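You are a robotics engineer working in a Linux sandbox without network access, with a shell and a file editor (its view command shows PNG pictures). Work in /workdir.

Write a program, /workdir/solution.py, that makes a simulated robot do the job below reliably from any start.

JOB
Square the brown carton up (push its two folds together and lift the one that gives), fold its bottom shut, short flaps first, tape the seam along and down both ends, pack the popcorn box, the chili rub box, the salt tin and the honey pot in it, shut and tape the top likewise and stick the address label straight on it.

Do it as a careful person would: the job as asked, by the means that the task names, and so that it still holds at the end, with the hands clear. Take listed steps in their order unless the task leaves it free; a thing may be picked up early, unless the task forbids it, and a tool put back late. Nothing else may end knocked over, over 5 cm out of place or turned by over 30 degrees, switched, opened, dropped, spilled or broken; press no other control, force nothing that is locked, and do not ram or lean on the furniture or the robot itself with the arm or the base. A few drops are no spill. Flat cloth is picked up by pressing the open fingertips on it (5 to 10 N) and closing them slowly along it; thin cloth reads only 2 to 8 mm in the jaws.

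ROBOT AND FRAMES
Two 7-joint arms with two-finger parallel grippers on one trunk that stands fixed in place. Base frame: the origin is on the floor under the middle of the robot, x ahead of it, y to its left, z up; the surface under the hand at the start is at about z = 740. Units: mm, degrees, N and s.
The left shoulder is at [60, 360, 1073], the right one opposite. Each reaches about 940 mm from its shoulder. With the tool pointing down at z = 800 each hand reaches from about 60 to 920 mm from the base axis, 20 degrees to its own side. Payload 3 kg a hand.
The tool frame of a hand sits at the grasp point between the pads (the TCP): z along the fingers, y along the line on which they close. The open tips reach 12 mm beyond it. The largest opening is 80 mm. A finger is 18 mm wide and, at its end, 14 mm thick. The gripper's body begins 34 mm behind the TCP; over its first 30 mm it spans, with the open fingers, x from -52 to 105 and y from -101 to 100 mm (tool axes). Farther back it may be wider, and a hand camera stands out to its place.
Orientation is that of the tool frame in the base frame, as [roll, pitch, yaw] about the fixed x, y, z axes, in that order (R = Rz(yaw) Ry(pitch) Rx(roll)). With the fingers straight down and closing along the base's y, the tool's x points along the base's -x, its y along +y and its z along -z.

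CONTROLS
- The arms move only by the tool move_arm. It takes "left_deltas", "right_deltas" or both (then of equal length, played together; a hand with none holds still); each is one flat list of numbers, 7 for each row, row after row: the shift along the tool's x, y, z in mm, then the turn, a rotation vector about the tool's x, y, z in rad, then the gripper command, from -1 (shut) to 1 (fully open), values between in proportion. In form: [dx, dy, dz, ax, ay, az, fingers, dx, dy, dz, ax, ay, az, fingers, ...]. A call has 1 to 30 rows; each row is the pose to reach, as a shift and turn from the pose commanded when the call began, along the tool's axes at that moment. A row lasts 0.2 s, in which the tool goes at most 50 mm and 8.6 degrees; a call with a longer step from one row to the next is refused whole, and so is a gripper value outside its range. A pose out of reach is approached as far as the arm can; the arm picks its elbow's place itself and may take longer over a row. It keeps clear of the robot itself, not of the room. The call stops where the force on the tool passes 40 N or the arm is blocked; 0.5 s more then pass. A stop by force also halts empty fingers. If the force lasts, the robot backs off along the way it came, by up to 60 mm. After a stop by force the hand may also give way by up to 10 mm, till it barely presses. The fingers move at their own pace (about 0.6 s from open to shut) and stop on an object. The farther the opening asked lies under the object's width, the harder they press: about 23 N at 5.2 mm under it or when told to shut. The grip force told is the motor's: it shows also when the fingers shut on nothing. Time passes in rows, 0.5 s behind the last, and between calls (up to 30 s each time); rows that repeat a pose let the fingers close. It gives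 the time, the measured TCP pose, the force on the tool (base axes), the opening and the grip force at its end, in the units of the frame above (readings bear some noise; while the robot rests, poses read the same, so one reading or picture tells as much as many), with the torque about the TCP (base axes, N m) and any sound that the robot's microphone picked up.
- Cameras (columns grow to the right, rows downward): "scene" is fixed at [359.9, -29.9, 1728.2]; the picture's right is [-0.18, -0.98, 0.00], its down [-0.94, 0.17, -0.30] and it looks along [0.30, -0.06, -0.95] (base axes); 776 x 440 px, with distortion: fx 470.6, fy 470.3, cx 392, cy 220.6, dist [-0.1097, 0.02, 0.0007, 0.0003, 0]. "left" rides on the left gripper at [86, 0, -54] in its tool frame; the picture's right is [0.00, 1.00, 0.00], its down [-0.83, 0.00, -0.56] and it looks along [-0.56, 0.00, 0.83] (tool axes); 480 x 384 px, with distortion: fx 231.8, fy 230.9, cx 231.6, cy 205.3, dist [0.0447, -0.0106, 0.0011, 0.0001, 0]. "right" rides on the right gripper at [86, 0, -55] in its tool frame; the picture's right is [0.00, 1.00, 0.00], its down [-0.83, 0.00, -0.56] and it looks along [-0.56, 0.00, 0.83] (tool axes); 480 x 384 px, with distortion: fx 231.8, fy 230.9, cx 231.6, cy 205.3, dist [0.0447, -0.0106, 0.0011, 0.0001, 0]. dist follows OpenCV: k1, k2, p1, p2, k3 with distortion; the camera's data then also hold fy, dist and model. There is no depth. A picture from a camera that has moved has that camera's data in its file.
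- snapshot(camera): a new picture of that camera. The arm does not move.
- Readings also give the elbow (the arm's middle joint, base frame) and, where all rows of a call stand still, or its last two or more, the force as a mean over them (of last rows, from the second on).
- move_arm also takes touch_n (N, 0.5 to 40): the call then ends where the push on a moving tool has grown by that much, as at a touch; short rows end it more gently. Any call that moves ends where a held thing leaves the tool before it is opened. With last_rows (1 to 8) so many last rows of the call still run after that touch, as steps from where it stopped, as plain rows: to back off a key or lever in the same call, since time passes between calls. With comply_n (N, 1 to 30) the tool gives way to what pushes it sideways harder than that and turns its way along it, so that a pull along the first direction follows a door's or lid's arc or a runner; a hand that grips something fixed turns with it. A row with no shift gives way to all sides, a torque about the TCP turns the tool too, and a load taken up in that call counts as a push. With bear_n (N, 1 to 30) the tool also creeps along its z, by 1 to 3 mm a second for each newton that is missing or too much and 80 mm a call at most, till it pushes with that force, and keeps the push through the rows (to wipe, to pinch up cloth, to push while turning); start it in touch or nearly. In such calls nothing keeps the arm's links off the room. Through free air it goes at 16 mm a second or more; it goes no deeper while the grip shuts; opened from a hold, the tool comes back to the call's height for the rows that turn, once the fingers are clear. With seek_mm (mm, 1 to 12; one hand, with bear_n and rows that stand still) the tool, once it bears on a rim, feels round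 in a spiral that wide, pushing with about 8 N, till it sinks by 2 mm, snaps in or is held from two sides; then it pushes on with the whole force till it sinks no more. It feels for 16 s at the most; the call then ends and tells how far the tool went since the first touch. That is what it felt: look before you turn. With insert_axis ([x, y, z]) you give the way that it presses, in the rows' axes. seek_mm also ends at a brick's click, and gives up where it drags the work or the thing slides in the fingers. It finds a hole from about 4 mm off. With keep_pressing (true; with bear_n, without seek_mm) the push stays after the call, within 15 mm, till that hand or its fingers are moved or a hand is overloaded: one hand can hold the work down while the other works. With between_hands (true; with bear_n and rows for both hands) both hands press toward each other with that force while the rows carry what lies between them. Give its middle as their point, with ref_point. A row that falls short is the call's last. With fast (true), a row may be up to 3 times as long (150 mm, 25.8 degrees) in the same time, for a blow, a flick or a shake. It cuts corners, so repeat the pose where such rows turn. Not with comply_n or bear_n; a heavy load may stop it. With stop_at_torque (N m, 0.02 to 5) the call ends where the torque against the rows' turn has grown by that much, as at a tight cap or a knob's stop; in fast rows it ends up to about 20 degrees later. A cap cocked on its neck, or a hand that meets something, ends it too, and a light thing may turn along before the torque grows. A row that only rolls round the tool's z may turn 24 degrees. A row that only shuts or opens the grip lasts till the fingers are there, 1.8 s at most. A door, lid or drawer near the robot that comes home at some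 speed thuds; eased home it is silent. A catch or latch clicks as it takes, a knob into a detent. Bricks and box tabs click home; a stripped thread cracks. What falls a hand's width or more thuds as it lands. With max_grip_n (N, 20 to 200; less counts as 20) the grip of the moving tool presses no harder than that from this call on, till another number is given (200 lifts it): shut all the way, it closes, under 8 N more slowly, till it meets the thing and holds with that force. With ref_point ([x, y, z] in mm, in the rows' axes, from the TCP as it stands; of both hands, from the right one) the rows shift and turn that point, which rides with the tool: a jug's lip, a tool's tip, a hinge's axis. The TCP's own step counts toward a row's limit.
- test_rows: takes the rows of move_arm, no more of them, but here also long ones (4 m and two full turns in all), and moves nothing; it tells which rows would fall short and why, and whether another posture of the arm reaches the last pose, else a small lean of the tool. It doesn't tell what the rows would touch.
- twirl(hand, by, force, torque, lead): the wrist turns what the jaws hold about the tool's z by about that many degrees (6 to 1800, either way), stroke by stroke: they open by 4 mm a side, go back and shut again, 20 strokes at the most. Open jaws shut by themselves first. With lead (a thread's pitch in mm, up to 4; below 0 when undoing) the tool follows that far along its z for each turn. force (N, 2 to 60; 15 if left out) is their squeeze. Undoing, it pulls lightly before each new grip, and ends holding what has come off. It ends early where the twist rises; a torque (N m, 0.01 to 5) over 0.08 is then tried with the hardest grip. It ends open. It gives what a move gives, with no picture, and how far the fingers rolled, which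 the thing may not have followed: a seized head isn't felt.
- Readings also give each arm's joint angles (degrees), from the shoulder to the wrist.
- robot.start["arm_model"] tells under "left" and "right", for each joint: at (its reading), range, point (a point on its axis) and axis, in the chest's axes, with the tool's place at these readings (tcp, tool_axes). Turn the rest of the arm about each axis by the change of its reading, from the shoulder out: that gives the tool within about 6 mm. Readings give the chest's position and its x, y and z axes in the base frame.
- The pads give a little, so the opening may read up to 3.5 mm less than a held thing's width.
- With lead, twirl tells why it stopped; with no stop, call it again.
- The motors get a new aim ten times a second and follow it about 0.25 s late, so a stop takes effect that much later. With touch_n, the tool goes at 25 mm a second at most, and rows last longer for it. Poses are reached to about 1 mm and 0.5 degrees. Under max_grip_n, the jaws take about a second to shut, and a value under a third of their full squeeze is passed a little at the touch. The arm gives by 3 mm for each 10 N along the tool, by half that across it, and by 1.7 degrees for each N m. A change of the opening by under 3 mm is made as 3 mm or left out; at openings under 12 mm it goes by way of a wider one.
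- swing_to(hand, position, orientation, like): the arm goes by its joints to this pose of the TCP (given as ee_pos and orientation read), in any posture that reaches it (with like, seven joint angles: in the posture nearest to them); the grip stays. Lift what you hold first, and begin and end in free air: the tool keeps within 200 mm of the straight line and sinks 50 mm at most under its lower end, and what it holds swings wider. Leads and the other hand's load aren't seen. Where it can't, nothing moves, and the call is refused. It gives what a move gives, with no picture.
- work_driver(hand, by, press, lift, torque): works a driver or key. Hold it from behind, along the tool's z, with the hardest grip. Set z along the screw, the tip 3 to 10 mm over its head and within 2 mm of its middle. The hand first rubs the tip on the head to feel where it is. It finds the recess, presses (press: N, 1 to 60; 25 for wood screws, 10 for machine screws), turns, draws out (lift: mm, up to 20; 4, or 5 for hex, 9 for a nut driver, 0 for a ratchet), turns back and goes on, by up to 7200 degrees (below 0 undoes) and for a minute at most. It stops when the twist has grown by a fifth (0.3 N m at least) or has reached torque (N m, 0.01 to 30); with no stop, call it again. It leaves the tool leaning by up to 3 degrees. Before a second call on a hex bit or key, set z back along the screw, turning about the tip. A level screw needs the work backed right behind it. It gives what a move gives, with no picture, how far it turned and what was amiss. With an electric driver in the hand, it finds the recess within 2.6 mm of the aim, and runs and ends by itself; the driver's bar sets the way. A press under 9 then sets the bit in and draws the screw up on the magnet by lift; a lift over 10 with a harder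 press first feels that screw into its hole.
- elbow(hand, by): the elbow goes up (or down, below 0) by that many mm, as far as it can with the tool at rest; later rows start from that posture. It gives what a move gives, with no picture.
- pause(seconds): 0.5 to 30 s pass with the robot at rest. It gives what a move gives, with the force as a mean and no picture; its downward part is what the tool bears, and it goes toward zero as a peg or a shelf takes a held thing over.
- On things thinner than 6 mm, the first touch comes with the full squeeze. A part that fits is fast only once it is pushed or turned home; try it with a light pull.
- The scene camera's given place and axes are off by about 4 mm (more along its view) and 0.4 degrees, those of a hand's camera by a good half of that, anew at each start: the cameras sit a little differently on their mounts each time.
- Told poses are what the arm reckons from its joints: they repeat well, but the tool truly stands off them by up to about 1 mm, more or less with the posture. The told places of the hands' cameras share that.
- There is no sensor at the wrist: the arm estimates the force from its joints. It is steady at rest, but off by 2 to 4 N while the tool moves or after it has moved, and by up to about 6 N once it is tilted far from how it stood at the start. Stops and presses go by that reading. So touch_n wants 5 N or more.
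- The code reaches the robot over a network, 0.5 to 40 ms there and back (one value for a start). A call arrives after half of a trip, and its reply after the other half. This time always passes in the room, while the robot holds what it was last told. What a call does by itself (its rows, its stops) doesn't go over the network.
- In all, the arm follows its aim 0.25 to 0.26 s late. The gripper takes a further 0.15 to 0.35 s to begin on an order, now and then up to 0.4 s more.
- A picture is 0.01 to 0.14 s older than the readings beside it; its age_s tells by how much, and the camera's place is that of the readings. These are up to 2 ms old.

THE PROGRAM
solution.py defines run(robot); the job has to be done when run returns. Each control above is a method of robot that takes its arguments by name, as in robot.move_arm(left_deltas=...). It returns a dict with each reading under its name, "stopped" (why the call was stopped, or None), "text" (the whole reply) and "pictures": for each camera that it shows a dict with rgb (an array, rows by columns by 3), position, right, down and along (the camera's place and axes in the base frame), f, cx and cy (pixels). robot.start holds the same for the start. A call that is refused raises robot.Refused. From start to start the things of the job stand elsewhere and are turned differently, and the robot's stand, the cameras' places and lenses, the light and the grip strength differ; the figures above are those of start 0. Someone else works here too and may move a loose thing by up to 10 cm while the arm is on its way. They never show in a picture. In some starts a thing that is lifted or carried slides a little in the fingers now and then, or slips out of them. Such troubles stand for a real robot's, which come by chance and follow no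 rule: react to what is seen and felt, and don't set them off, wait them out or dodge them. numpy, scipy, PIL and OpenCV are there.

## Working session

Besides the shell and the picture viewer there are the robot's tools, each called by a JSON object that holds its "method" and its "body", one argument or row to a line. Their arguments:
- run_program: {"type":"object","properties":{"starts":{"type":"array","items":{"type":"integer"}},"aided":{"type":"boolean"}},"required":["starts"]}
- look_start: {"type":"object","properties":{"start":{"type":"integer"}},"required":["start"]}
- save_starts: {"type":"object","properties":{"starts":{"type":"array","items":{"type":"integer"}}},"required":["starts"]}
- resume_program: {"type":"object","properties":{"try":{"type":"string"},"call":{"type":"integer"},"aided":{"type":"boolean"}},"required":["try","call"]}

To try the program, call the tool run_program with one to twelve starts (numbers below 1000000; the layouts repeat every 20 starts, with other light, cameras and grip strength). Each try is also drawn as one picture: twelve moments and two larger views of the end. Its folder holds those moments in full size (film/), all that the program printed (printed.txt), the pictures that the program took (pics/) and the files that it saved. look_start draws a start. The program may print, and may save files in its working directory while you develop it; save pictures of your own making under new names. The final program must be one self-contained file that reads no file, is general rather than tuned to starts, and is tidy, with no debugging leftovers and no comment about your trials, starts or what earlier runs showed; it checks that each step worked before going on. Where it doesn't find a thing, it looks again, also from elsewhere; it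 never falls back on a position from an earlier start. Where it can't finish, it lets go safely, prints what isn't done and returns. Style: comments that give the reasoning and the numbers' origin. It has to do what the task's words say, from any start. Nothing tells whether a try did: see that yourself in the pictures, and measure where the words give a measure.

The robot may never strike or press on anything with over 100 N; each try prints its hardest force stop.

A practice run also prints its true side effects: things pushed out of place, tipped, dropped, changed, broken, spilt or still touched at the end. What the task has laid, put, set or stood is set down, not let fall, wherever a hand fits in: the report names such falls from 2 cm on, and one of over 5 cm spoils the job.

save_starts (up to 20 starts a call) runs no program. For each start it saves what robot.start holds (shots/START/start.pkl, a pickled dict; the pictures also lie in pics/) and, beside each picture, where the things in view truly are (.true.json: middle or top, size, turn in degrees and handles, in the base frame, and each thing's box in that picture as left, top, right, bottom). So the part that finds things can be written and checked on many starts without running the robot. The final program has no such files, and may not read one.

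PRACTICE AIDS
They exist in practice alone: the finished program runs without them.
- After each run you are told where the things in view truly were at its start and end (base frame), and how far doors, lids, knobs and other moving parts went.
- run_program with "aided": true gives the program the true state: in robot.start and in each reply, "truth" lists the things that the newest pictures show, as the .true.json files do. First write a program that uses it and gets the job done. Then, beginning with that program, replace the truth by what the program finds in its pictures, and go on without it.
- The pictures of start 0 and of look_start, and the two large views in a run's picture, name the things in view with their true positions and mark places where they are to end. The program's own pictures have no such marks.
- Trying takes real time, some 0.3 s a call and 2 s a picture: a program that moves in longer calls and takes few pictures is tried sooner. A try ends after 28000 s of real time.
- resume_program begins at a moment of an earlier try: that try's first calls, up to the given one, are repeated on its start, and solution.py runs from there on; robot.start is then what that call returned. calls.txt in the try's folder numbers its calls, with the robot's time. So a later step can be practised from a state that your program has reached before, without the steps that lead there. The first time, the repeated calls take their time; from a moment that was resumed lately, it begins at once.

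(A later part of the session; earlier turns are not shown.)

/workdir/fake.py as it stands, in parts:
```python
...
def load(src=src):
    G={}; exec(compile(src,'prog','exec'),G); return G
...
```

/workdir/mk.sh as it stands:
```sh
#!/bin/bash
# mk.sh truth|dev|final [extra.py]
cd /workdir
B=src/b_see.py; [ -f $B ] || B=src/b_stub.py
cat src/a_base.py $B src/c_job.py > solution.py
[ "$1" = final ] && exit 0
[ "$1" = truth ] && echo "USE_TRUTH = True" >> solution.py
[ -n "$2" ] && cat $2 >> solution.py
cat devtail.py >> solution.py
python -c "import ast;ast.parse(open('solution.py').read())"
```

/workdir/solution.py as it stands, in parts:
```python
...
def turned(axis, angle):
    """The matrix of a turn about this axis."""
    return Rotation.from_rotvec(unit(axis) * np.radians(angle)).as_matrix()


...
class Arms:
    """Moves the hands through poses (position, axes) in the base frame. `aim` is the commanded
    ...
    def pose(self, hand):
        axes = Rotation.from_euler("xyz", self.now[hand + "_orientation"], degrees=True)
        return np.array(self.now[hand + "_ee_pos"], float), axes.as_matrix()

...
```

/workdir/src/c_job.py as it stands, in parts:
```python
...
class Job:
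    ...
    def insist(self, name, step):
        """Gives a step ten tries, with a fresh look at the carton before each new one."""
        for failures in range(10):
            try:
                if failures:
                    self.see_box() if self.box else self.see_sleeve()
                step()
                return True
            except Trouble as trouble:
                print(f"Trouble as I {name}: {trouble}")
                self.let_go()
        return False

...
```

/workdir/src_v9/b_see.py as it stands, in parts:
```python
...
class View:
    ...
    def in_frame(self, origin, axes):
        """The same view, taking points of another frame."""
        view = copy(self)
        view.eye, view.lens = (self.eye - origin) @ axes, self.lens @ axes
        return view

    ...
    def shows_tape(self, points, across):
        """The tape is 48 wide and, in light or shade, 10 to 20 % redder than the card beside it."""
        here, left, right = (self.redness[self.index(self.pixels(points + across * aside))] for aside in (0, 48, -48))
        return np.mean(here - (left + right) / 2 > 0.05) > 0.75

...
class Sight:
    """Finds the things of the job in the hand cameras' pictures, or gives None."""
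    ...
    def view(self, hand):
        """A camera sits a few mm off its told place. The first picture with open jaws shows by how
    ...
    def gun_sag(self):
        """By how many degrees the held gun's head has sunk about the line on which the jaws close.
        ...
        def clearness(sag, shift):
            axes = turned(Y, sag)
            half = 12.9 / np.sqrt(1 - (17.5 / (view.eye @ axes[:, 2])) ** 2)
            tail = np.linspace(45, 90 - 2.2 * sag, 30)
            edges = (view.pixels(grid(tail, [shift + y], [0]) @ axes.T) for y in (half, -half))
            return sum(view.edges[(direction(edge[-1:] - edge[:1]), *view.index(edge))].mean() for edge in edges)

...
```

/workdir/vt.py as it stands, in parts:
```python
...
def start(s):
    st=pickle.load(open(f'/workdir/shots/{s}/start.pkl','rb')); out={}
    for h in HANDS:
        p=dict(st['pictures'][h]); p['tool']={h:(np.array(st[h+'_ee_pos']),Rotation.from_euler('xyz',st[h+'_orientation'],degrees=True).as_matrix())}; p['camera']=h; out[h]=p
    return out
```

View /workdir/s1.png

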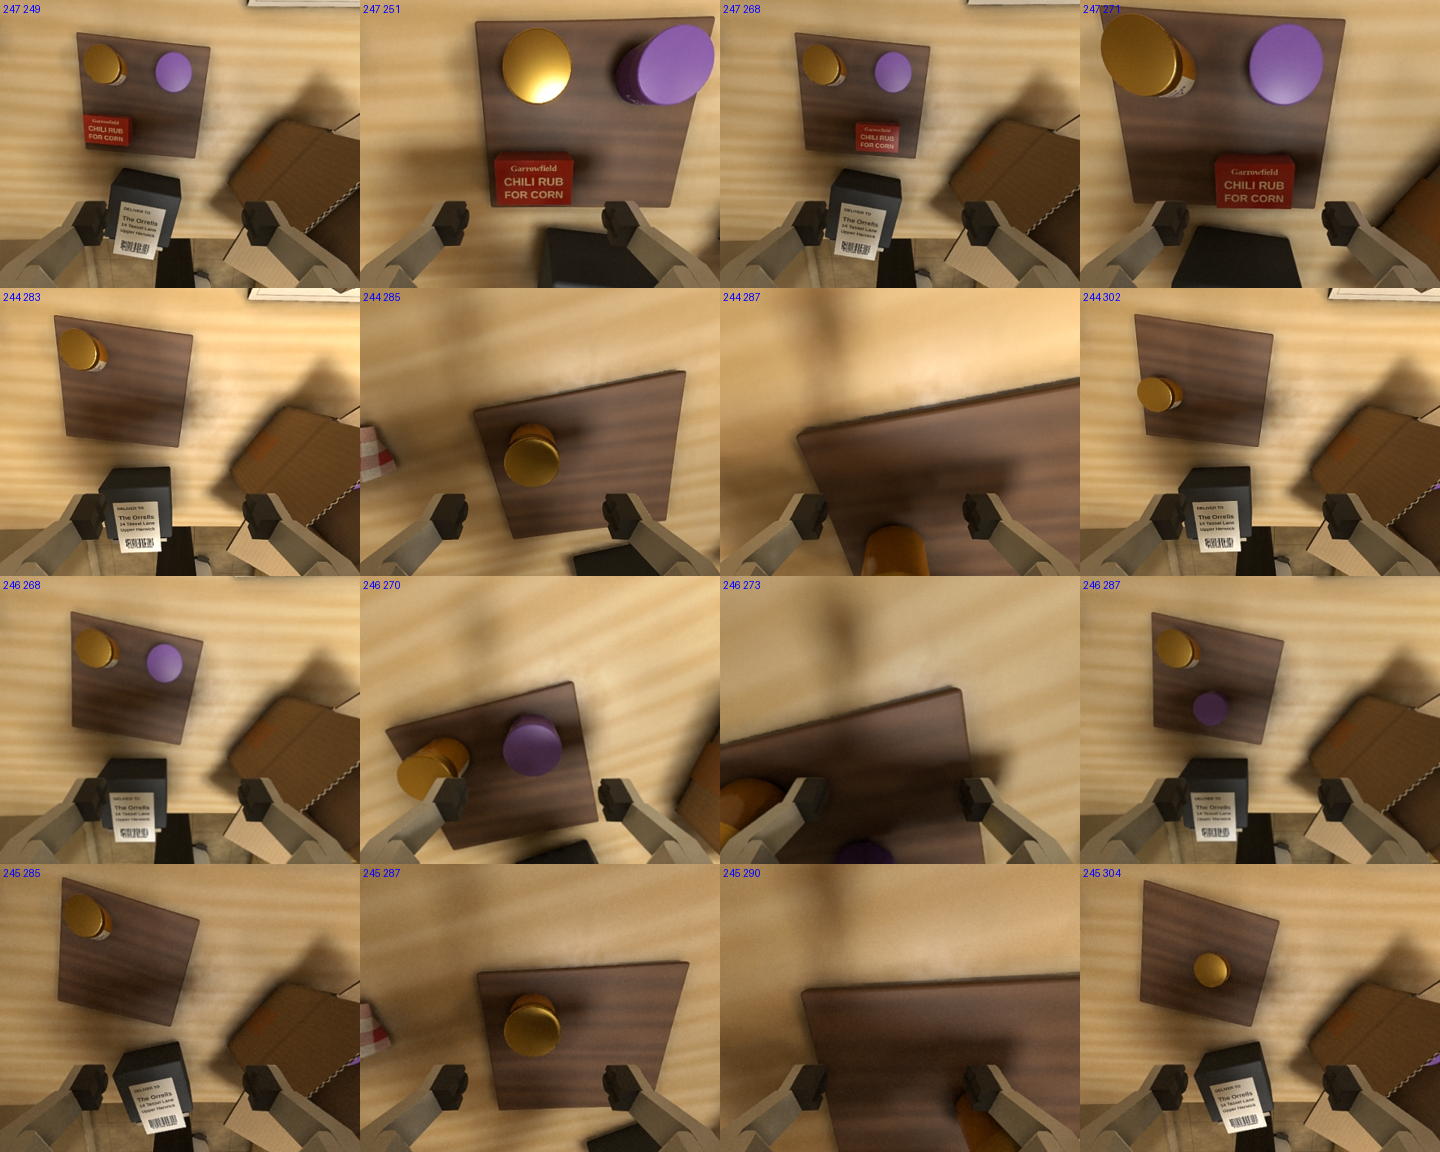

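```bash
cd /workdir && export OMP_NUM_THREADS=1 && python - <<'E'
def sub(f,a,b):
    s=open(f).read(); assert s.count(a)==1,(f,a,s.count(a)); open(f,'w').write(s.replace(a,b))
sub('src/b_see.py','''            half = 12.9 / np.sqrt(1 - (17.5 / (view.eye @ axes[:, 2])) ** 2)
''','''            over = max(20, -view.eye @ axes[:, 2])  # the camera stays outside the bar, 17.5 from middle to top
            half = 12.9 / np.sqrt(1 - (17.5 / over) ** 2)
''')
sub('src/b_see.py','''in light or shade, 10 to 20 % redder than the card beside it."""''','''in glare or shade, 6 to 18 % redder than the card, which varies by 2 %."""''')
sub('src/b_see.py','''(left + right) / 2 > 0.05) > 0.75''','''(left + right) / 2 > 0.035) > 0.75''')
sub('src/c_job.py','''            except Trouble as trouble:
                print(f"Trouble as I {name}: {trouble}")''','''            except (Trouble, IndexError, ValueError) as trouble:  # the last two come from a fit that runs wild
                print(f"Trouble as I {name}: {trouble}")''')
E
./mk.sh final && diff solution_v9.py solution.py; awk 'length>120' solution.py; cat > t_sag.py <<'E'
import json,glob,pickle,numpy as np
from PIL import Image
from scipy.spatial.transform import Rotation
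import solution as S
def pic(f):
    j=json.load(open(f[:-4]+'.json')); j['rgb']=np.array(Image.open(f).convert('RGB')); return j
st=pickle.load(open('shots/243/start.pkl','rb'))
class R: start=st
arms=S.Arms(R()); p0,a0=arms.pose('right'); c=st['pictures']['right']
eye=(np.array(c['position'])-p0)@a0; C=np.array([c[k] for k in('right','down','along')])@a0
def setpose(j):
    A=np.array([j[k] for k in('right','down','along')]).T@C; A=Rotation.from_matrix(A).as_matrix()
    arms.pose=lambda h:(np.array(j['position'])-A@eye,A)
s=S.Sight(None,arms)
for f in('002','136'):
    j=pic(f'runs/097_start243/pics/{f}_right.png'); setpose(j); s.picture=lambda h:j
    v=s.view('right').in_frame(*arms.pose('right')); print(f,v.eye.round(1),(v.eye@S.turned(S.Y,18.75)[:,2]).round(1))
print('sag',s.gun_sag())
E
python t_sag.py
```

```text
476c476
<         """The tape is 48 wide and, in light or shade, 10 to 20 % redder than the card beside it."""
---
>         """The tape is 48 wide and, in glare or shade, 6 to 18 % redder than the card, which varies by 2 %."""
478c478
<         return np.mean(here - (left + right) / 2 > 0.05) > 0.75
---
>         return np.mean(here - (left + right) / 2 > 0.035) > 0.75
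675c675,676
<             half = 12.9 / np.sqrt(1 - (17.5 / (view.eye @ axes[:, 2])) ** 2)
---
>             over = max(20, -view.eye @ axes[:, 2])  # the camera stays outside the bar, 17.5 from middle to top
>             half = 12.9 / np.sqrt(1 - (17.5 / over) ** 2)
1608c1609
<             except Trouble as trouble:
---
>             except (Trouble, IndexError, ValueError) as trouble:  # the last two come from a fit that runs wild
002 [ 86.6  -1.8 -48.9] -18.5
136 [ 86.6  -1.8 -48.9] -18.5
sag 2.75
```

```bash
cd /workdir && cp solution.py solution_v10.py && rm -rf src_v10 && cp -r src src_v10 && ls runs/097_start243/pics | head -12 && cat >> solution.py <<'E'


def run(robot):
    arms = Arms(robot)
    sight = Sight(robot, arms)
    print("told eye", sight.view("right").in_frame(*arms.pose("right")).eye, arms.pose("right")[0], robot.start["right_orientation"])
    sight.mount_error["right"] = np.array([85.4, 0.6, -55.3]) - np.array([86.6, -1.8, -48.9])
    eye = sight.view("right").in_frame(*arms.pose("right")).eye
    print("eye", eye, eye @ turned(Y, 18.75)[:, 2], "sag", sight.gun_sag())
E
```

```text
000_left.json
000_left.png
000_right.json
000_right.png
000_scene.json
000_scene.png
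002_right.json
002_right.png
004_right.json
004_right.png
016_right.json
016_right.png
```

{"method": "resume_program", "body": {
  "try": "097_start243",
  "call": 109
}}

```text
start 243: the program ran to its end; ended at 221 s after 3 calls; force stops 0; side effects: parcel back bottom is still touched; parcel front bottom is still touched; parcel gun is still touched; picture: runs/099_start243/film.png
truly, at the start (base frame, mm): brown carton middle [612.0, -211.0, 742.0], turned -81.0 degrees; popcorn box middle [699.0, 35.0, 771.0], turned -89.0 degrees; brown carton inside top [565.0, -218.0, 818.0], turned -81.0 degrees; chili rub box middle [698.0, 141.0, 768.0], turned -89.0 degrees; salt tin middle [795.0, 39.0, 772.0], turned -89.0 degrees; honey pot middle [794.0, 139.0, 775.0], turned -89.0 degrees; address label middle [520.0, 43.0, 815.0], turned -74.0 degrees; brown carton back bottom flap middle [546.0, -373.0, 751.0], turned to 0.0 degrees (shut 90.0, open 0.0); brown carton front bottom flap middle [522.0, -226.0, 742.0], turned to 0.0 degrees (shut 90.0, open 0.0); brown carton left bottom flap middle [520.0, -190.0, 748.0], turned to 0.0 degrees (shut 90.0, open 0.0); brown carton back wall middle [636.0, -358.0, 751.0], turned to 178.0 degrees (shut 90.0, open 0.0); brown carton left wall middle [606.0, -176.0, 748.0], turned to 2.0 degrees (shut 90.0, open 0.0); label feeder middle [545.0, 50.0, 777.0], turned -74.0 degrees; brown carton back top flap middle [726.0, -343.0, 751.0], turned to 0.0 degrees (shut 90.0, open 0.0); brown carton front top flap middle [702.0, -196.0, 742.0], turned to 0.0 degrees (shut 90.0, open 0.0); brown carton left top flap middle [692.0, -162.0, 748.0], turned to 0.0 degrees (shut 90.0, open 0.0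)
truly, at the end (base frame, mm): brown carton middle [587.0, -139.0, 869.0], turned -170.0 degrees; popcorn box middle [699.0, 35.0, 771.0], turned -89.0 degrees; brown carton inside top [600.0, -214.0, 916.0], turned -170.0 degrees; chili rub box middle [698.0, 141.0, 768.0], turned -89.0 degrees; salt tin middle [795.0, 39.0, 772.0], turned -89.0 degrees; honey pot middle [794.0, 139.0, 775.0], turned -89.0 degrees; address label middle [520.0, 43.0, 815.0], turned -74.0 degrees; brown carton right bottom flap middle [526.0, -227.0, 915.0], turned to 95.3 degrees (shut 90.0, open 0.0); red tape gun middle [609.0, -442.0, 918.0], turned 161.0 degrees; brown carton right wall middle [489.0, -234.0, 869.0], turned to 89.1 degrees (shut 90.0, open 0.0); brown carton back bottom flap middle [604.0, -253.0, 922.0], turned to 90.3 degrees (shut 90.0, open 0.0); brown carton front bottom flap middle [593.0, -176.0, 922.0], turned to 90.3 degrees (shut 90.0, open 0.0); brown carton back wall middle [611.0, -290.0, 869.0], turned to 90.9 degrees (shut 90.0, open 0.0); brown carton left bottom flap middle [671.0, -202.0, 918.0], turned to 90.0 degrees (shut 90.0, open 0.0); brown carton right top flap middle [489.0, -233.0, 781.0], turned to -0.0 degrees (shut 90.0, open 0.0); brown carton back top flap middle [611.0, -290.0, 778.0], turned to 1.1 degrees (shut 90.0, open 0.0)
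truly, parts that move: brown carton back bottom flap turns from 90 (shut) to 0 (open) degrees: 0 at the start, -0.1 to 90.3 on the way, 90.3 at the end; brown carton front bottom flap turns from 90 (shut) to 0 (open) degrees: 0 at the start, -0.1 to 90.3 on the way, 90.3 at the end; brown carton left bottom flap turns from 90 (shut) to 0 (open) degrees: 0 at the start, 0 to 142.4 on the way, 90 at the end; brown carton back wall turns from 90 (shut) to 0 (open) degrees: 178 at the start, 45 to 178 on the way, 90.9 at the end; brown carton left wall turns from 90 (shut) to 0 (open) degrees: 2 at the start, 2 to 135 on the way, 89.1 at the end; brown carton back top flap turns from 90 (shut) to 0 (open) degrees: 0 at the start, 0 to 1.2 on the way, 1.1 at the end; brown carton front top flap turns from 90 (shut) to 0 (open) degrees: 0 at the start, 0 to 1.5 on the way, 0.7 at the end; brown carton left top flap turns from 90 (shut) to 0 (open) degrees: 0 at the start, 0 to 0 on the way, 0 at the end
told eye [ 86.25784095  -0.32572987 -53.76075496] [ 592.8 -444.1  955.9] [-102.8, -89.8, 22.7]
eye [ 87.25684662  -2.90952288 -47.83596166] -17.24951924725563 sag 1.75
```

```bash
cd /workdir && ./mk.sh final && cmp solution.py solution_v10.py && tail -5 solution.py
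```

```text
        print("The carton is packed, taped and labelled.")


def run(robot):
    Job(robot).run()
```

{"method": "run_program", "body": {
  "starts": [243,248,249,250,251,252,253,254,255,256,257,258]
}}

```text
start 243: the program ran to its end; ended at 776 s after 389 calls; force stops 0; side effects: none; picture: runs/100_start243/film.png
truly, at the start (base frame, mm): brown carton middle [612.0, -211.0, 742.0], turned -81.0 degrees; popcorn box middle [699.0, 35.0, 771.0], turned -89.0 degrees; brown carton inside top [565.0, -218.0, 818.0], turned -81.0 degrees; chili rub box middle [698.0, 141.0, 768.0], turned -89.0 degrees; salt tin middle [795.0, 39.0, 772.0], turned -89.0 degrees; honey pot middle [794.0, 139.0, 775.0], turned -89.0 degrees; address label middle [520.0, 43.0, 815.0], turned -74.0 degrees; brown carton back bottom flap middle [546.0, -373.0, 751.0], turned to 0.0 degrees (shut 90.0, open 0.0); brown carton front bottom flap middle [522.0, -226.0, 742.0], turned to 0.0 degrees (shut 90.0, open 0.0); brown carton left bottom flap middle [520.0, -190.0, 748.0], turned to 0.0 degrees (shut 90.0, open 0.0); brown carton back wall middle [636.0, -358.0, 751.0], turned to 178.0 degrees (shut 90.0, open 0.0); brown carton left wall middle [606.0, -176.0, 748.0], turned to 2.0 degrees (shut 90.0, open 0.0); label feeder middle [545.0, 50.0, 777.0], turned -74.0 degrees; brown carton back top flap middle [726.0, -343.0, 751.0], turned to 0.0 degrees (shut 90.0, open 0.0); brown carton front top flap middle [702.0, -196.0, 742.0], turned to 0.0 degrees (shut 90.0, open 0.0); brown carton left top flap middle [692.0, -162.0, 748.0], turned to 0.0 degrees (shut 90.0, open 0.0)
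truly, at the end (base frame, mm): brown carton middle [585.0, -140.0, 795.0], turned 11.0 degrees; address label middle [592.0, -181.0, 850.0], turned -80.0 degrees; brown carton back top flap middle [608.0, -253.0, 848.0], turned to 90.1 degrees (shut 90.0, open 0.0); brown carton front top flap middle [592.0, -178.0, 848.0], turned to 90.3 degrees (shut 90.0, open 0.0); brown carton left top flap middle [527.0, -228.0, 842.0], turned to 92.9 degrees (shut 90.0, open 0.0); brown carton right top flap middle [672.0, -202.0, 844.0], turned to 90.4 degrees (shut 90.0, open 0.0); brown carton back wall middle [615.0, -291.0, 795.0], turned to 91.0 degrees (shut 90.0, open 0.0); brown carton left wall middle [490.0, -236.0, 795.0], turned to 89.0 degrees (shut 90.0, open 0.0); brown carton right wall middle [710.0, -195.0, 795.0], turned to 89.0 degrees (shut 90.0, open 0.0); label feeder middle [545.0, 50.0, 777.0], turned -74.0 degrees
truly, parts that move: brown carton back bottom flap turns from 90 (shut) to 0 (open) degrees: 0 at the start, -0.2 to 90.3 on the way, 90 at the end; brown carton front bottom flap turns from 90 (shut) to 0 (open) degrees: 0 at the start, 0 to 90.3 on the way, 90 at the end; brown carton left bottom flap turns from 90 (shut) to 0 (open) degrees: 0 at the start, 0 to 144.1 on the way, 89.7 at the end; brown carton back wall turns from 90 (shut) to 0 (open) degrees: 178 at the start, 45 to 178 on the way, 91 at the end; brown carton left wall turns from 90 (shut) to 0 (open) degrees: 2 at the start, 2 to 135 on the way, 89 at the end; brown carton back top flap turns from 90 (shut) to 0 (open) degrees: 0 at the start, -122.6 to 90.4 on the way, 90.1 at the end; brown carton front top flap turns from 90 (shut) to 0 (open) degrees: 0 at the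 start, -120.8 to 90.4 on the way, 90.3 at the end; brown carton left top flap turns from 90 (shut) to 0 (open) degrees: 0 at the start, 0 to 153.4 on the way, 92.9 at the end
The carton is packed, taped and labelled.

start 248: the program ran to its end; ended at 771 s after 387 calls; force stops 0; side effects: none; picture: runs/100_start248/film.png
truly, at the start (base frame, mm): brown carton middle [569.0, -193.0, 742.0], turned -75.0 degrees; popcorn box middle [695.0, 52.0, 771.0], turned -89.0 degrees; brown carton inside top [524.0, -205.0, 818.0], turned -75.0 degrees; chili rub box middle [694.0, 158.0, 768.0], turned -89.0 degrees; salt tin middle [791.0, 56.0, 772.0], turned -89.0 degrees; honey pot middle [790.0, 156.0, 775.0], turned -89.0 degrees; address label middle [526.0, 79.0, 815.0], turned -107.0 degrees; brown carton back wall middle [609.0, -337.0, 751.0], turned to 178.0 degrees (shut 90.0, open 0.0); brown carton back bottom flap middle [521.0, -362.0, 751.0], turned to 0.0 degrees (shut 90.0, open 0.0); brown carton right wall middle [619.0, -371.0, 744.0], turned to 2.0 degrees (shut 90.0, open 0.0); brown carton right bottom flap middle [534.0, -394.0, 744.0], turned to -0.0 degrees (shut 90.0, open 0.0); label feeder middle [551.0, 71.0, 777.0], turned -107.0 degrees; brown carton back top flap middle [697.0, -313.0, 751.0], turned to 0.0 degrees (shut 90.0, open 0.0); brown carton right top flap middle [703.0, -348.0, 744.0], turned to -0.0 degrees (shut 90.0, open 0.0); brown carton front bottom flap middle [481.0, -217.0, 742.0], turned to 0.0 degrees (shut 90.0, open 0.0); brown carton left wall middle [560.0, -159.0, 748.0], turned to 2.0 degrees (shut 90.0, open 0.0)
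truly, at the end (base frame, mm): brown carton middle [584.0, -139.0, 795.0], turned 11.0 degrees; address label middle [592.0, -180.0, 850.0], turned -79.0 degrees; brown carton front top flap middle [591.0, -177.0, 848.0], turned to 90.4 degrees (shut 90.0, open 0.0); brown carton back top flap middle [608.0, -252.0, 848.0], turned to 90.1 degrees (shut 90.0, open 0.0); brown carton right top flap middle [672.0, -201.0, 843.0], turned to 91.7 degrees (shut 90.0, open 0.0); brown carton left top flap middle [527.0, -228.0, 842.0], turned to 93.4 degrees (shut 90.0, open 0.0); brown carton back wall middle [616.0, -290.0, 795.0], turned to 91.0 degrees (shut 90.0, open 0.0); brown carton right wall middle [709.0, -193.0, 795.0], turned to 89.0 degrees (shut 90.0, open 0.0); brown carton left wall middle [490.0, -236.0, 795.0], turned to 89.0 degrees (shut 90.0, open 0.0); label feeder middle [551.0, 71.0, 777.0], turned -107.0 degrees; red tape gun middle [657.0, -576.0, 769.0], turned -6.0 degrees
truly, parts that move: brown carton back wall turns from 90 (shut) to 0 (open) degrees: 178 at the start, 45 to 178 on the way, 91 at the end; brown carton back bottom flap turns from 90 (shut) to 0 (open) degrees: 0 at the start, -0.1 to 90.3 on the way, 90 at the end; brown carton right wall turns from 90 (shut) to 0 (open) degrees: 2 at the start, 2 to 135 on the way, 89 at the end; brown carton right bottom flap turns from 90 (shut) to 0 (open) degrees: -0 at the start, -0.5 to 153.3 on the way, 89.7 at the end; brown carton back top flap turns from 90 (shut) to 0 (open) degrees: 0 at the start, -122.2 to 90.4 on the way, 90.1 at the end; brown carton right top flap turns from 90 (shut) to 0 (open) degrees: -0 at the start, -0 to 147.5 on the way, 91.7 at the end; brown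 carton front bottom flap turns from 90 (shut) to 0 (open) degrees: 0 at the start, 0 to 90.4 on the way, 90 at the end; brown carton left wall turns from 90 (shut) to 0 (open) degrees: 2 at the start, 2 to 135 on the way, 89 at the end
The carton is packed, taped and labelled.

start 249: the program ran to its end; ended at 901 s after 441 calls; force stops 0; side effects: none; picture: runs/100_start249/film.png
truly, at the start (base frame, mm): brown carton middle [604.0, -187.0, 742.0], turned -97.0 degrees; popcorn box middle [711.0, 8.0, 771.0], turned -92.0 degrees; brown carton inside top [557.0, -182.0, 818.0], turned -97.0 degrees; chili rub box middle [716.0, 114.0, 768.0], turned -92.0 degrees; salt tin middle [807.0, 7.0, 772.0], turned -92.0 degrees; honey pot middle [811.0, 107.0, 775.0], turned -92.0 degrees; address label middle [519.0, 20.0, 815.0], turned -70.0 degrees; brown carton back bottom flap middle [496.0, -326.0, 751.0], turned to 0.0 degrees (shut 90.0, open 0.0); brown carton right bottom flap middle [496.0, -361.0, 744.0], turned to -0.0 degrees (shut 90.0, open 0.0); brown carton back wall middle [586.0, -336.0, 751.0], turned to 178.0 degrees (shut 90.0, open 0.0); brown carton front bottom flap middle [513.0, -177.0, 742.0], turned to 0.0 degrees (shut 90.0, open 0.0); brown carton left bottom flap middle [521.0, -142.0, 748.0], turned to 0.0 degrees (shut 90.0, open 0.0); brown carton right wall middle [582.0, -371.0, 744.0], turned to 2.0 degrees (shut 90.0, open 0.0); brown carton left wall middle [608.0, -153.0, 748.0], turned to 2.0 degrees (shut 90.0, open 0.0); brown carton back top flap middle [677.0, -347.0, 751.0], turned to 0.0 degrees (shut 90.0, open 0.0); brown carton right top flap middle [669.0, -381.0, 744.0], turned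 to -0.0 degrees (shut 90.0, open 0.0)
truly, at the end (base frame, mm): brown carton middle [585.0, -141.0, 795.0], turned 11.0 degrees; address label middle [594.0, -183.0, 850.0], turned -80.0 degrees; brown carton front top flap middle [592.0, -178.0, 848.0], turned to 90.3 degrees (shut 90.0, open 0.0); brown carton back top flap middle [613.0, -253.0, 848.0], turned to 90.1 degrees (shut 90.0, open 0.0); brown carton right top flap middle [675.0, -204.0, 843.0], turned to 91.3 degrees (shut 90.0, open 0.0); brown carton left top flap middle [530.0, -228.0, 843.0], turned to 91.2 degrees (shut 90.0, open 0.0); brown carton back wall middle [620.0, -291.0, 795.0], turned to 92.5 degrees (shut 90.0, open 0.0); brown carton right wall middle [713.0, -195.0, 795.0], turned to 87.5 degrees (shut 90.0, open 0.0); brown carton left wall middle [493.0, -237.0, 795.0], turned to 87.5 degrees (shut 90.0, open 0.0); label feeder middle [544.0, 29.0, 777.0], turned -70.0 degrees; red tape gun middle [666.0, -546.0, 769.0], turned -6.0 degrees
truly, parts that move: brown carton back bottom flap turns from 90 (shut) to 0 (open) degrees: 0 at the start, 0 to 90.3 on the way, 90 at the end; brown carton right bottom flap turns from 90 (shut) to 0 (open) degrees: -0 at the start, -0.1 to 154.1 on the way, 89.7 at the end; brown carton back wall turns from 90 (shut) to 0 (open) degrees: 178 at the start, 45 to 178 on the way, 92.5 at the end; brown carton front bottom flap turns from 90 (shut) to 0 (open) degrees: 0 at the start, 0 to 90.4 on the way, 90 at the end; brown carton left bottom flap turns from 90 (shut) to 0 (open) degrees: 0 at the start, 0 to 144.9 on the way, 89.7 at the end; brown carton right wall turns from 90 (shut) to 0 (open) degrees: 2 at the start, 2 to 135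 on the way, 87.5 at the end; brown carton left wall turns from 90 (shut) to 0 (open) degrees: 2 at the start, 2 to 135 on the way, 87.5 at the end; brown carton back top flap turns from 90 (shut) to 0 (open) degrees: 0 at the start, -121.9 to 90.4 on the way, 90.1 at the end
Trouble as I tape the bottom: stopped in row 6 (right hand): the held thing left the tool; the commanded pose is now the measured one
The carton is packed, taped and labelled.

start 250: the program ran to its end; ended at 854 s after 418 calls; force stops 0; side effects: none; picture: runs/100_start250/film.png
truly, at the start (base frame, mm): brown carton middle [650.0, -186.0, 742.0], turned -121.0 degrees; popcorn box middle [709.0, 43.0, 771.0], turned -104.0 degrees; brown carton inside top [610.0, -162.0, 818.0], turned -121.0 degrees; chili rub box middle [733.0, 146.0, 768.0], turned -104.0 degrees; salt tin middle [803.0, 23.0, 772.0], turned -104.0 degrees; honey pot middle [826.0, 120.0, 775.0], turned -104.0 degrees; address label middle [534.0, 68.0, 815.0], turned -107.0 degrees; label feeder middle [559.0, 60.0, 777.0], turned -107.0 degrees; brown carton back bottom flap middle [495.0, -267.0, 751.0], turned to 0.0 degrees (shut 90.0, open 0.0); gift board middle [768.0, 83.0, 746.0], turned -104.0 degrees; brown carton right bottom flap middle [480.0, -299.0, 744.0], turned to -0.0 degrees (shut 90.0, open 0.0); brown carton back wall middle [573.0, -314.0, 751.0], turned to 178.0 degrees (shut 90.0, open 0.0); brown carton right wall middle [555.0, -345.0, 744.0], turned to 2.0 degrees (shut 90.0, open 0.0); brown carton front bottom flap middle [572.0, -139.0, 742.0], turned to 0.0 degrees (shut 90.0, open 0.0); brown carton left bottom flap middle [593.0, -111.0, 748.0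], turned to 0.0 degrees (shut 90.0, open 0.0); brown carton left wall middle [668.0, -156.0, 748.0], turned to 2.0 degrees (shut 90.0, open 0.0)
truly, at the end (base frame, mm): brown carton middle [581.0, -140.0, 795.0], turned 12.0 degrees; address label middle [590.0, -182.0, 850.0], turned -80.0 degrees; brown carton front top flap middle [588.0, -178.0, 848.0], turned to 90.4 degrees (shut 90.0, open 0.0); brown carton back top flap middle [607.0, -253.0, 848.0], turned to 90.1 degrees (shut 90.0, open 0.0); brown carton right top flap middle [670.0, -201.0, 843.0], turned to 91.2 degrees (shut 90.0, open 0.0); brown carton left top flap middle [525.0, -229.0, 843.0], turned to 92.4 degrees (shut 90.0, open 0.0); brown carton back wall middle [614.0, -290.0, 795.0], turned to 91.1 degrees (shut 90.0, open 0.0); brown carton right wall middle [707.0, -193.0, 795.0], turned to 88.9 degrees (shut 90.0, open 0.0); brown carton left wall middle [488.0, -238.0, 795.0], turned to 88.9 degrees (shut 90.0, open 0.0); label feeder middle [559.0, 60.0, 777.0], turned -107.0 degrees; red tape gun middle [655.0, -580.0, 769.0], turned 11.0 degrees
truly, parts that move: brown carton back bottom flap turns from 90 (shut) to 0 (open) degrees: 0 at the start, 0 to 90.4 on the way, 90 at the end; brown carton right bottom flap turns from 90 (shut) to 0 (open) degrees: -0 at the start, -0.6 to 147.8 on the way, 89.7 at the end; brown carton back wall turns from 90 (shut) to 0 (open) degrees: 178 at the start, 45 to 178 on the way, 91.1 at the end; brown carton right wall turns from 90 (shut) to 0 (open) degrees: 2 at the start, 2 to 135 on the way, 88.9 at the end; brown carton front bottom flap turns from 90 (shut) to 0 (open) degrees: 0 at the start, 0 to 90.4 on the way, 90 at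 the end; brown carton left bottom flap turns from 90 (shut) to 0 (open) degrees: 0 at the start, 0 to 152.7 on the way, 89.7 at the end; brown carton left wall turns from 90 (shut) to 0 (open) degrees: 2 at the start, 2 to 135 on the way, 88.9 at the end; brown carton right top flap turns from 90 (shut) to 0 (open) degrees: -0 at the start, -0 to 150 on the way, 91.2 at the end
Trouble as I tape the bottom: the tape gun has turned in the jaws
The carton is packed, taped and labelled.

start 251: the program ran to its end; ended at 888 s after 439 calls; force stops 0; side effects: none; picture: runs/100_start251/film.png
truly, at the start (base frame, mm): brown carton middle [634.0, -166.0, 742.0], turned -80.0 degrees; popcorn box middle [698.0, 50.0, 771.0], turned -99.0 degrees; brown carton inside top [587.0, -174.0, 818.0], turned -80.0 degrees; chili rub box middle [715.0, 155.0, 768.0], turned -99.0 degrees; salt tin middle [793.0, 38.0, 772.0], turned -99.0 degrees; honey pot middle [809.0, 136.0, 775.0], turned -99.0 degrees; address label middle [511.0, 47.0, 815.0], turned -93.0 degrees; brown carton left bottom flap middle [541.0, -146.0, 748.0], turned to 0.0 degrees (shut 90.0, open 0.0); brown carton front bottom flap middle [544.0, -181.0, 742.0], turned to 0.0 degrees (shut 90.0, open 0.0); label feeder middle [537.0, 45.0, 777.0], turned -93.0 degrees; brown carton back bottom flap middle [569.0, -329.0, 751.0], turned to 0.0 degrees (shut 90.0, open 0.0); brown carton left wall middle [628.0, -131.0, 748.0], turned to 2.0 degrees (shut 90.0, open 0.0); brown carton right bottom flap middle [578.0, -363.0, 744.0], turned to -0.0 degrees (shut 90.0, open 0.0); brown carton back wall middle [659.0, -313.0, 751.0], turned to 178.0 degrees (shut 90.0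, open 0.0); brown carton right wall middle [665.0, -348.0, 744.0], turned to 2.0 degrees (shut 90.0, open 0.0); brown carton left top flap middle [714.0, -116.0, 748.0], turned to 0.0 degrees (shut 90.0, open 0.0)
truly, at the end (base frame, mm): brown carton middle [584.0, -139.0, 795.0], turned 11.0 degrees; address label middle [594.0, -179.0, 850.0], turned -79.0 degrees; brown carton front top flap middle [592.0, -177.0, 848.0], turned to 90.5 degrees (shut 90.0, open 0.0); brown carton back top flap middle [608.0, -252.0, 848.0], turned to 90.2 degrees (shut 90.0, open 0.0); brown carton right top flap middle [672.0, -200.0, 843.0], turned to 92.1 degrees (shut 90.0, open 0.0); brown carton left top flap middle [527.0, -229.0, 842.0], turned to 92.9 degrees (shut 90.0, open 0.0); brown carton back wall middle [615.0, -290.0, 795.0], turned to 90.4 degrees (shut 90.0, open 0.0); brown carton right wall middle [710.0, -193.0, 795.0], turned to 89.6 degrees (shut 90.0, open 0.0); brown carton left wall middle [490.0, -237.0, 795.0], turned to 89.6 degrees (shut 90.0, open 0.0); label feeder middle [537.0, 45.0, 777.0], turned -93.0 degrees
truly, parts that move: brown carton left bottom flap turns from 90 (shut) to 0 (open) degrees: 0 at the start, 0 to 149.3 on the way, 89.7 at the end; brown carton front bottom flap turns from 90 (shut) to 0 (open) degrees: 0 at the start, 0 to 90.5 on the way, 90 at the end; brown carton back bottom flap turns from 90 (shut) to 0 (open) degrees: 0 at the start, -0.2 to 90.5 on the way, 90 at the end; brown carton left wall turns from 90 (shut) to 0 (open) degrees: 2 at the start, 2 to 135 on the way, 89.6 at the end; brown carton right bottom flap turns from 90 (shut) to 0 (open) degrees: -0 at the start, -0.6 to 152.5 on the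 way, 89.7 at the end; brown carton back wall turns from 90 (shut) to 0 (open) degrees: 178 at the start, 45 to 178 on the way, 90.4 at the end; brown carton right wall turns from 90 (shut) to 0 (open) degrees: 2 at the start, 2 to 135 on the way, 89.6 at the end; brown carton left top flap turns from 90 (shut) to 0 (open) degrees: 0 at the start, 0 to 153.7 on the way, 92.9 at the end
Trouble as I tape the top: stopped in row 5 (right hand): the held thing left the tool; the commanded pose is now the measured one
The carton is packed, taped and labelled.

start 252: the program ran to its end; ended at 918 s after 472 calls; force stops 0; side effects: none; picture: runs/100_start252/film.png
truly, at the start (base frame, mm): popcorn box middle [712.0, 45.0, 771.0], turned -99.0 degrees; brown carton inside top [548.0, -209.0, 818.0], turned -61.0 degrees; chili rub box middle [728.0, 149.0, 768.0], turned -99.0 degrees; salt tin middle [807.0, 33.0, 772.0], turned -99.0 degrees; honey pot middle [823.0, 131.0, 775.0], turned -99.0 degrees; address label middle [531.0, 34.0, 815.0], turned -97.0 degrees; brown carton front bottom flap middle [510.0, -230.0, 742.0], turned to 0.0 degrees (shut 90.0, open 0.0); brown carton back bottom flap middle [582.0, -361.0, 751.0], turned to 0.0 degrees (shut 90.0, open 0.0); brown carton left bottom flap middle [496.0, -197.0, 748.0], turned to 0.0 degrees (shut 90.0, open 0.0); brown carton back wall middle [662.0, -317.0, 751.0], turned to 178.0 degrees (shut 90.0, open 0.0); brown carton left wall middle [573.0, -155.0, 748.0], turned to 2.0 degrees (shut 90.0, open 0.0); brown carton right bottom flap middle [603.0, -390.0, 744.0], turned to -0.0 degrees (shut 90.0, open 0.0); brown carton front top flap middle [670.0, -141.0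, 742.0], turned to 0.0 degrees (shut 90.0, open 0.0); brown carton left top flap middle [649.0, -113.0, 748.0], turned to 0.0 degrees (shut 90.0, open 0.0); brown carton back top flap middle [742.0, -273.0, 751.0], turned to 0.0 degrees (shut 90.0, open 0.0); label feeder middle [557.0, 31.0, 777.0], turned -97.0 degrees
truly, at the end (base frame, mm): brown carton middle [587.0, -141.0, 795.0], turned 11.0 degrees; address label middle [596.0, -179.0, 850.0], turned -79.0 degrees; brown carton front top flap middle [594.0, -178.0, 848.0], turned to 90.4 degrees (shut 90.0, open 0.0); brown carton back top flap middle [610.0, -254.0, 848.0], turned to 90.2 degrees (shut 90.0, open 0.0); brown carton right top flap middle [675.0, -203.0, 843.0], turned to 91.3 degrees (shut 90.0, open 0.0); brown carton left top flap middle [530.0, -229.0, 843.0], turned to 92.1 degrees (shut 90.0, open 0.0); brown carton back wall middle [617.0, -291.0, 795.0], turned to 90.8 degrees (shut 90.0, open 0.0); brown carton left wall middle [492.0, -237.0, 795.0], turned to 89.2 degrees (shut 90.0, open 0.0); brown carton right wall middle [712.0, -195.0, 795.0], turned to 89.2 degrees (shut 90.0, open 0.0); label feeder middle [557.0, 31.0, 777.0], turned -97.0 degrees
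truly, parts that move: brown carton front bottom flap turns from 90 (shut) to 0 (open) degrees: 0 at the start, 0 to 90.5 on the way, 90 at the end; brown carton back bottom flap turns from 90 (shut) to 0 (open) degrees: 0 at the start, 0 to 90.4 on the way, 90 at the end; brown carton left bottom flap turns from 90 (shut) to 0 (open) degrees: 0 at the start, 0 to 154.3 on the way, 89.7 at the end; brown carton back wall turns from 90 (shut) to 0 (open) degrees: 178 at the start, 45 to 178 on the way, 90.8 at the end; brown carton left wall turns from 90 (shut) to 0 (open) degrees: 2 at the start, 2 to 135 on the way, 89.2 at the end; brown carton right bottom flap turns from 90 (shut) to 0 (open) degrees: -0 at the start, -0.3 to 144.6 on the way, 89.7 at the end; brown carton front top flap turns from 90 (shut) to 0 (open) degrees: 0 at the start, -122 to 90.5 on the way, 90.4 at the end; brown carton left top flap turns from 90 (shut) to 0 (open) degrees: 0 at the start, 0 to 152 on the way, 92.1 at the end
Trouble as I tape the bottom: the tape does not stick to the carton's end
Trouble as I pack the honey pot: stopped in row 4 (left hand): the held thing left the tool; the commanded pose is now the measured one
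The carton is packed, taped and labelled.

start 253: the program ran to its end; ended at 1147 s after 610 calls; force stops 0; side effects: none; picture: runs/100_start253/film.png
truly, at the start (base frame, mm): brown carton middle [678.0, -187.0, 742.0], turned -100.0 degrees; popcorn box middle [698.0, 26.0, 771.0], turned -93.0 degrees; brown carton inside top [632.0, -179.0, 818.0], turned -100.0 degrees; chili rub box middle [703.0, 132.0, 768.0], turned -93.0 degrees; salt tin middle [794.0, 24.0, 772.0], turned -93.0 degrees; honey pot middle [799.0, 124.0, 775.0], turned -93.0 degrees; address label middle [525.0, 61.0, 815.0], turned -112.0 degrees; brown carton back bottom flap middle [562.0, -319.0, 751.0], turned to 0.0 degrees (shut 90.0, open 0.0); brown carton right bottom flap middle [559.0, -354.0, 744.0], turned to -0.0 degrees (shut 90.0, open 0.0); brown carton front bottom flap middle [588.0, -171.0, 742.0], turned to 0.0 degrees (shut 90.0, open 0.0); brown carton left bottom flap middle [598.0, -137.0, 748.0], turned to 0.0 degrees (shut 90.0, open 0.0); label feeder middle [549.0, 51.0, 777.0], turned -112.0 degrees; brown carton back wall middle [651.0, -335.0, 751.0], turned to 178.0 degrees (shut 90.0, open 0.0); gift board middle [749.0, 76.0, 746.0], turned -93.0 degrees; brown carton right wall middle [645.0, -370.0, 744.0], turned to 2.0 degrees (shut 90.0, open 0.0); brown carton left wall middle [684.0, -153.0, 748.0], turned to 2.0 degrees (shut 90.0, open 0.0)
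truly, at the end (base frame, mm): brown carton middle [587.0, -142.0, 795.0], turned 11.0 degrees; address label middle [597.0, -183.0, 850.0], turned -80.0 degrees; brown carton front top flap middle [594.0, -179.0, 848.0], turned to 90.3 degrees (shut 90.0, open 0.0); brown carton back top flap middle [613.0, -254.0, 848.0], turned to 90.1 degrees (shut 90.0, open 0.0); brown carton right top flap middle [676.0, -203.0, 844.0], turned to 90.8 degrees (shut 90.0, open 0.0); brown carton left top flap middle [531.0, -231.0, 843.0], turned to 91.3 degrees (shut 90.0, open 0.0); brown carton back wall middle [620.0, -292.0, 795.0], turned to 91.2 degrees (shut 90.0, open 0.0); brown carton right wall middle [713.0, -195.0, 795.0], turned to 88.8 degrees (shut 90.0, open 0.0); brown carton left wall middle [494.0, -239.0, 795.0], turned to 88.8 degrees (shut 90.0, open 0.0); label feeder middle [549.0, 51.0, 777.0], turned -112.0 degrees; red tape gun middle [667.0, -579.0, 769.0], turned 10.0 degrees
truly, parts that move: brown carton back bottom flap turns from 90 (shut) to 0 (open) degrees: 0 at the start, 0 to 90.4 on the way, 90 at the end; brown carton right bottom flap turns from 90 (shut) to 0 (open) degrees: -0 at the start, -0.2 to 145.8 on the way, 89.7 at the end; brown carton front bottom flap turns from 90 (shut) to 0 (open) degrees: 0 at the start, 0 to 90.5 on the way, 90 at the end; brown carton left bottom flap turns from 90 (shut) to 0 (open) degrees: 0 at the start, 0 to 153 on the way, 89.7 at the end; brown carton back wall turns from 90 (shut) to 0 (open) degrees: 178 at the start, 45 to 178 on the way, 91.2 at the end; brown carton right wall turns from 90 (shut) to 0 (open) degrees: 2 at the start, 2 to 135 on the way, 88.8 at the end; brown carton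 left wall turns from 90 (shut) to 0 (open) degrees: 2 at the start, 2 to 135 on the way, 88.8 at the end; brown carton right top flap turns from 90 (shut) to 0 (open) degrees: -0 at the start, -0 to 149.9 on the way, 90.8 at the end
Trouble as I tape the bottom: the tape gun has turned in the jaws
Trouble as I tape the bottom: the tape does not run along the seam and down both ends
Trouble as I tape the bottom: the tape gun has turned in the jaws
Trouble as I tape the top: the tape does not run along the seam and down both ends
The carton is packed, taped and labelled.

start 254: the program ran to its end; ended at 893 s after 445 calls; force stops 0; side effects: none; picture: runs/100_start254/film.png
truly, at the start (base frame, mm): brown carton middle [629.0, -185.0, 742.0], turned -90.0 degrees; popcorn box middle [700.0, 32.0, 771.0], turned -90.0 degrees; brown carton inside top [581.0, -185.0, 818.0], turned -90.0 degrees; chili rub box middle [700.0, 138.0, 768.0], turned -90.0 degrees; salt tin middle [796.0, 35.0, 772.0], turned -90.0 degrees; honey pot middle [796.0, 135.0, 775.0], turned -90.0 degrees; address label middle [537.0, 60.0, 815.0], turned -90.0 degrees; brown carton back bottom flap middle [537.0, -335.0, 751.0], turned to 0.0 degrees (shut 90.0, open 0.0); label feeder middle [563.0, 60.0, 777.0], turned -90.0 degrees; brown carton back wall middle [629.0, -335.0, 751.0], turned to 178.0 degrees (shut 90.0, open 0.0); gift board middle [748.0, 85.0, 746.0], turned -90.0 degrees; brown carton front bottom flap middle [537.0, -185.0, 742.0], turned to 0.0 degrees (shut 90.0, open 0.0); brown carton back top flap middle [720.0, -335.0, 751.0], turned to 0.0 degrees (shut 90.0, open 0.0); brown carton left bottom flap middle [541.0, -150.0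, 748.0], turned to 0.0 degrees (shut 90.0, open 0.0); brown carton left wall middle [629.0, -150.0, 748.0], turned to 2.0 degrees (shut 90.0, open 0.0); red tape gun middle [659.0, -559.0, 769.0], turned 0.0 degrees
truly, at the end (base frame, mm): brown carton middle [586.0, -140.0, 795.0], turned 11.0 degrees; address label middle [594.0, -181.0, 850.0], turned -79.0 degrees; brown carton front top flap middle [593.0, -178.0, 848.0], turned to 90.4 degrees (shut 90.0, open 0.0); brown carton back top flap middle [609.0, -253.0, 848.0], turned to 90.2 degrees (shut 90.0, open 0.0); brown carton right top flap middle [673.0, -202.0, 843.0], turned to 91.2 degrees (shut 90.0, open 0.0); brown carton left top flap middle [529.0, -229.0, 843.0], turned to 92.3 degrees (shut 90.0, open 0.0); brown carton back wall middle [616.0, -291.0, 795.0], turned to 90.8 degrees (shut 90.0, open 0.0); brown carton right wall middle [711.0, -195.0, 795.0], turned to 89.2 degrees (shut 90.0, open 0.0); brown carton left wall middle [491.0, -237.0, 795.0], turned to 89.2 degrees (shut 90.0, open 0.0); label feeder middle [563.0, 60.0, 777.0], turned -90.0 degrees; red tape gun middle [665.0, -562.0, 769.0], turned -1.0 degrees
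truly, parts that move: brown carton back bottom flap turns from 90 (shut) to 0 (open) degrees: 0 at the start, 0 to 90.5 on the way, 90 at the end; brown carton back wall turns from 90 (shut) to 0 (open) degrees: 178 at the start, 45 to 178 on the way, 90.8 at the end; brown carton front bottom flap turns from 90 (shut) to 0 (open) degrees: 0 at the start, 0 to 90.5 on the way, 90 at the end; brown carton back top flap turns from 90 (shut) to 0 (open) degrees: 0 at the start, -121 to 90.4 on the way, 90.2 at the end; brown carton left bottom flap turns from 90 (shut) to 0 (open) degrees: 0 at the start, 0 to 144.9 on the way, 89.7 at the end; brown carton left wall turns from 90 (shut) to 0 (open) degrees: 2 at the start, 2 to 135 on the way, 89.2 at the end; brown carton left top flap turns from 90 (shut) to 0 (open) degrees: 0 at the start, 0 to 152.4 on the way, 92.3 at the end; brown carton right wall turns from 90 (shut) to 0 (open) degrees: 2 at the start, 2 to 90.2 on the way, 89.2 at the end
Trouble as I pack the popcorn box: stopped in row 7 (left hand): the held thing left the tool; the commanded pose is now the measured one
Trouble as I pack the chili rub box: stopped in row 6 (left hand): the held thing left the tool; the commanded pose is now the measured one
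Trouble as I pack the chili rub box: stopped in row 6 (left hand): the held thing left the tool; the commanded pose is now the measured one
The carton is packed, taped and labelled.

start 255: the program ran to its end; ended at 764 s after 387 calls; force stops 0; side effects: none; picture: runs/100_start255/film.png
truly, at the start (base frame, mm): brown carton middle [616.0, -185.0, 742.0], turned -81.0 degrees; popcorn box middle [706.0, 39.0, 771.0], turned -100.0 degrees; brown carton inside top [569.0, -193.0, 818.0], turned -81.0 degrees; chili rub box middle [724.0, 143.0, 768.0], turned -100.0 degrees; salt tin middle [801.0, 25.0, 772.0], turned -100.0 degrees; honey pot middle [818.0, 124.0, 775.0], turned -100.0 degrees; address label middle [546.0, 82.0, 815.0], turned -85.0 degrees; label feeder middle [572.0, 84.0, 777.0], turned -85.0 degrees; brown carton back bottom flap middle [550.0, -348.0, 751.0], turned to 0.0 degrees (shut 90.0, open 0.0); brown carton front bottom flap middle [526.0, -200.0, 742.0], turned to 0.0 degrees (shut 90.0, open 0.0); brown carton left bottom flap middle [524.0, -165.0, 748.0], turned to 0.0 degrees (shut 90.0, open 0.0); brown carton right bottom flap middle [560.0, -382.0, 744.0], turned to -0.0 degrees (shut 90.0, open 0.0); brown carton back wall middle [640.0, -333.0, 751.0], turned to 178.0 degrees (shut 90.0, open 0.0); gift board middle [762.0, 83.0, 746.0], turned -100.0 degrees; brown carton left wall middle [610.0, -150.0, 748.0], turned to 2.0 degrees (shut 90.0, open 0.0); brown carton right wall middle [646.0, -368.0, 744.0], turned to 2.0 degrees (shut 90.0, open 0.0)
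truly, at the end (base frame, mm): brown carton middle [585.0, -139.0, 795.0], turned 12.0 degrees; address label middle [594.0, -180.0, 850.0], turned -79.0 degrees; brown carton back top flap middle [610.0, -252.0, 848.0], turned to 90.1 degrees (shut 90.0, open 0.0); brown carton front top flap middle [592.0, -176.0, 848.0], turned to 90.4 degrees (shut 90.0, open 0.0); brown carton right top flap middle [673.0, -200.0, 843.0], turned to 91.5 degrees (shut 90.0, open 0.0); brown carton left top flap middle [529.0, -228.0, 842.0], turned to 92.8 degrees (shut 90.0, open 0.0); brown carton back wall middle [617.0, -289.0, 795.0], turned to 91.0 degrees (shut 90.0, open 0.0); brown carton left wall middle [491.0, -237.0, 795.0], turned to 89.0 degrees (shut 90.0, open 0.0); brown carton right wall middle [711.0, -192.0, 795.0], turned to 89.0 degrees (shut 90.0, open 0.0); label feeder middle [572.0, 84.0, 777.0], turned -85.0 degrees; red tape gun middle [664.0, -564.0, 769.0], turned 6.0 degrees
truly, parts that move: brown carton back bottom flap turns from 90 (shut) to 0 (open) degrees: 0 at the start, -0.1 to 90.3 on the way, 90 at the end; brown carton front bottom flap turns from 90 (shut) to 0 (open) degrees: 0 at the start, 0 to 90.4 on the way, 90 at the end; brown carton left bottom flap turns from 90 (shut) to 0 (open) degrees: 0 at the start, 0 to 146.7 on the way, 89.7 at the end; brown carton right bottom flap turns from 90 (shut) to 0 (open) degrees: -0 at the start, -0.4 to 154.3 on the way, 89.8 at the end; brown carton back wall turns from 90 (shut) to 0 (open) degrees: 178 at the start, 45 to 178 on the way, 91 at the end; brown carton left wall turns from 90 (shut) to 0 (open) degrees: 2 at the start, 2 to 135 on the way, 89 at the end; brown carton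 right wall turns from 90 (shut) to 0 (open) degrees: 2 at the start, 2 to 135 on the way, 89 at the end; brown carton right top flap turns from 90 (shut) to 0 (open) degrees: -0 at the start, -0 to 147.3 on the way, 91.5 at the end
The carton is packed, taped and labelled.

start 256: the program ran to its end; ended at 821 s after 402 calls; force stops 0; side effects: none; picture: runs/100_start256/film.png
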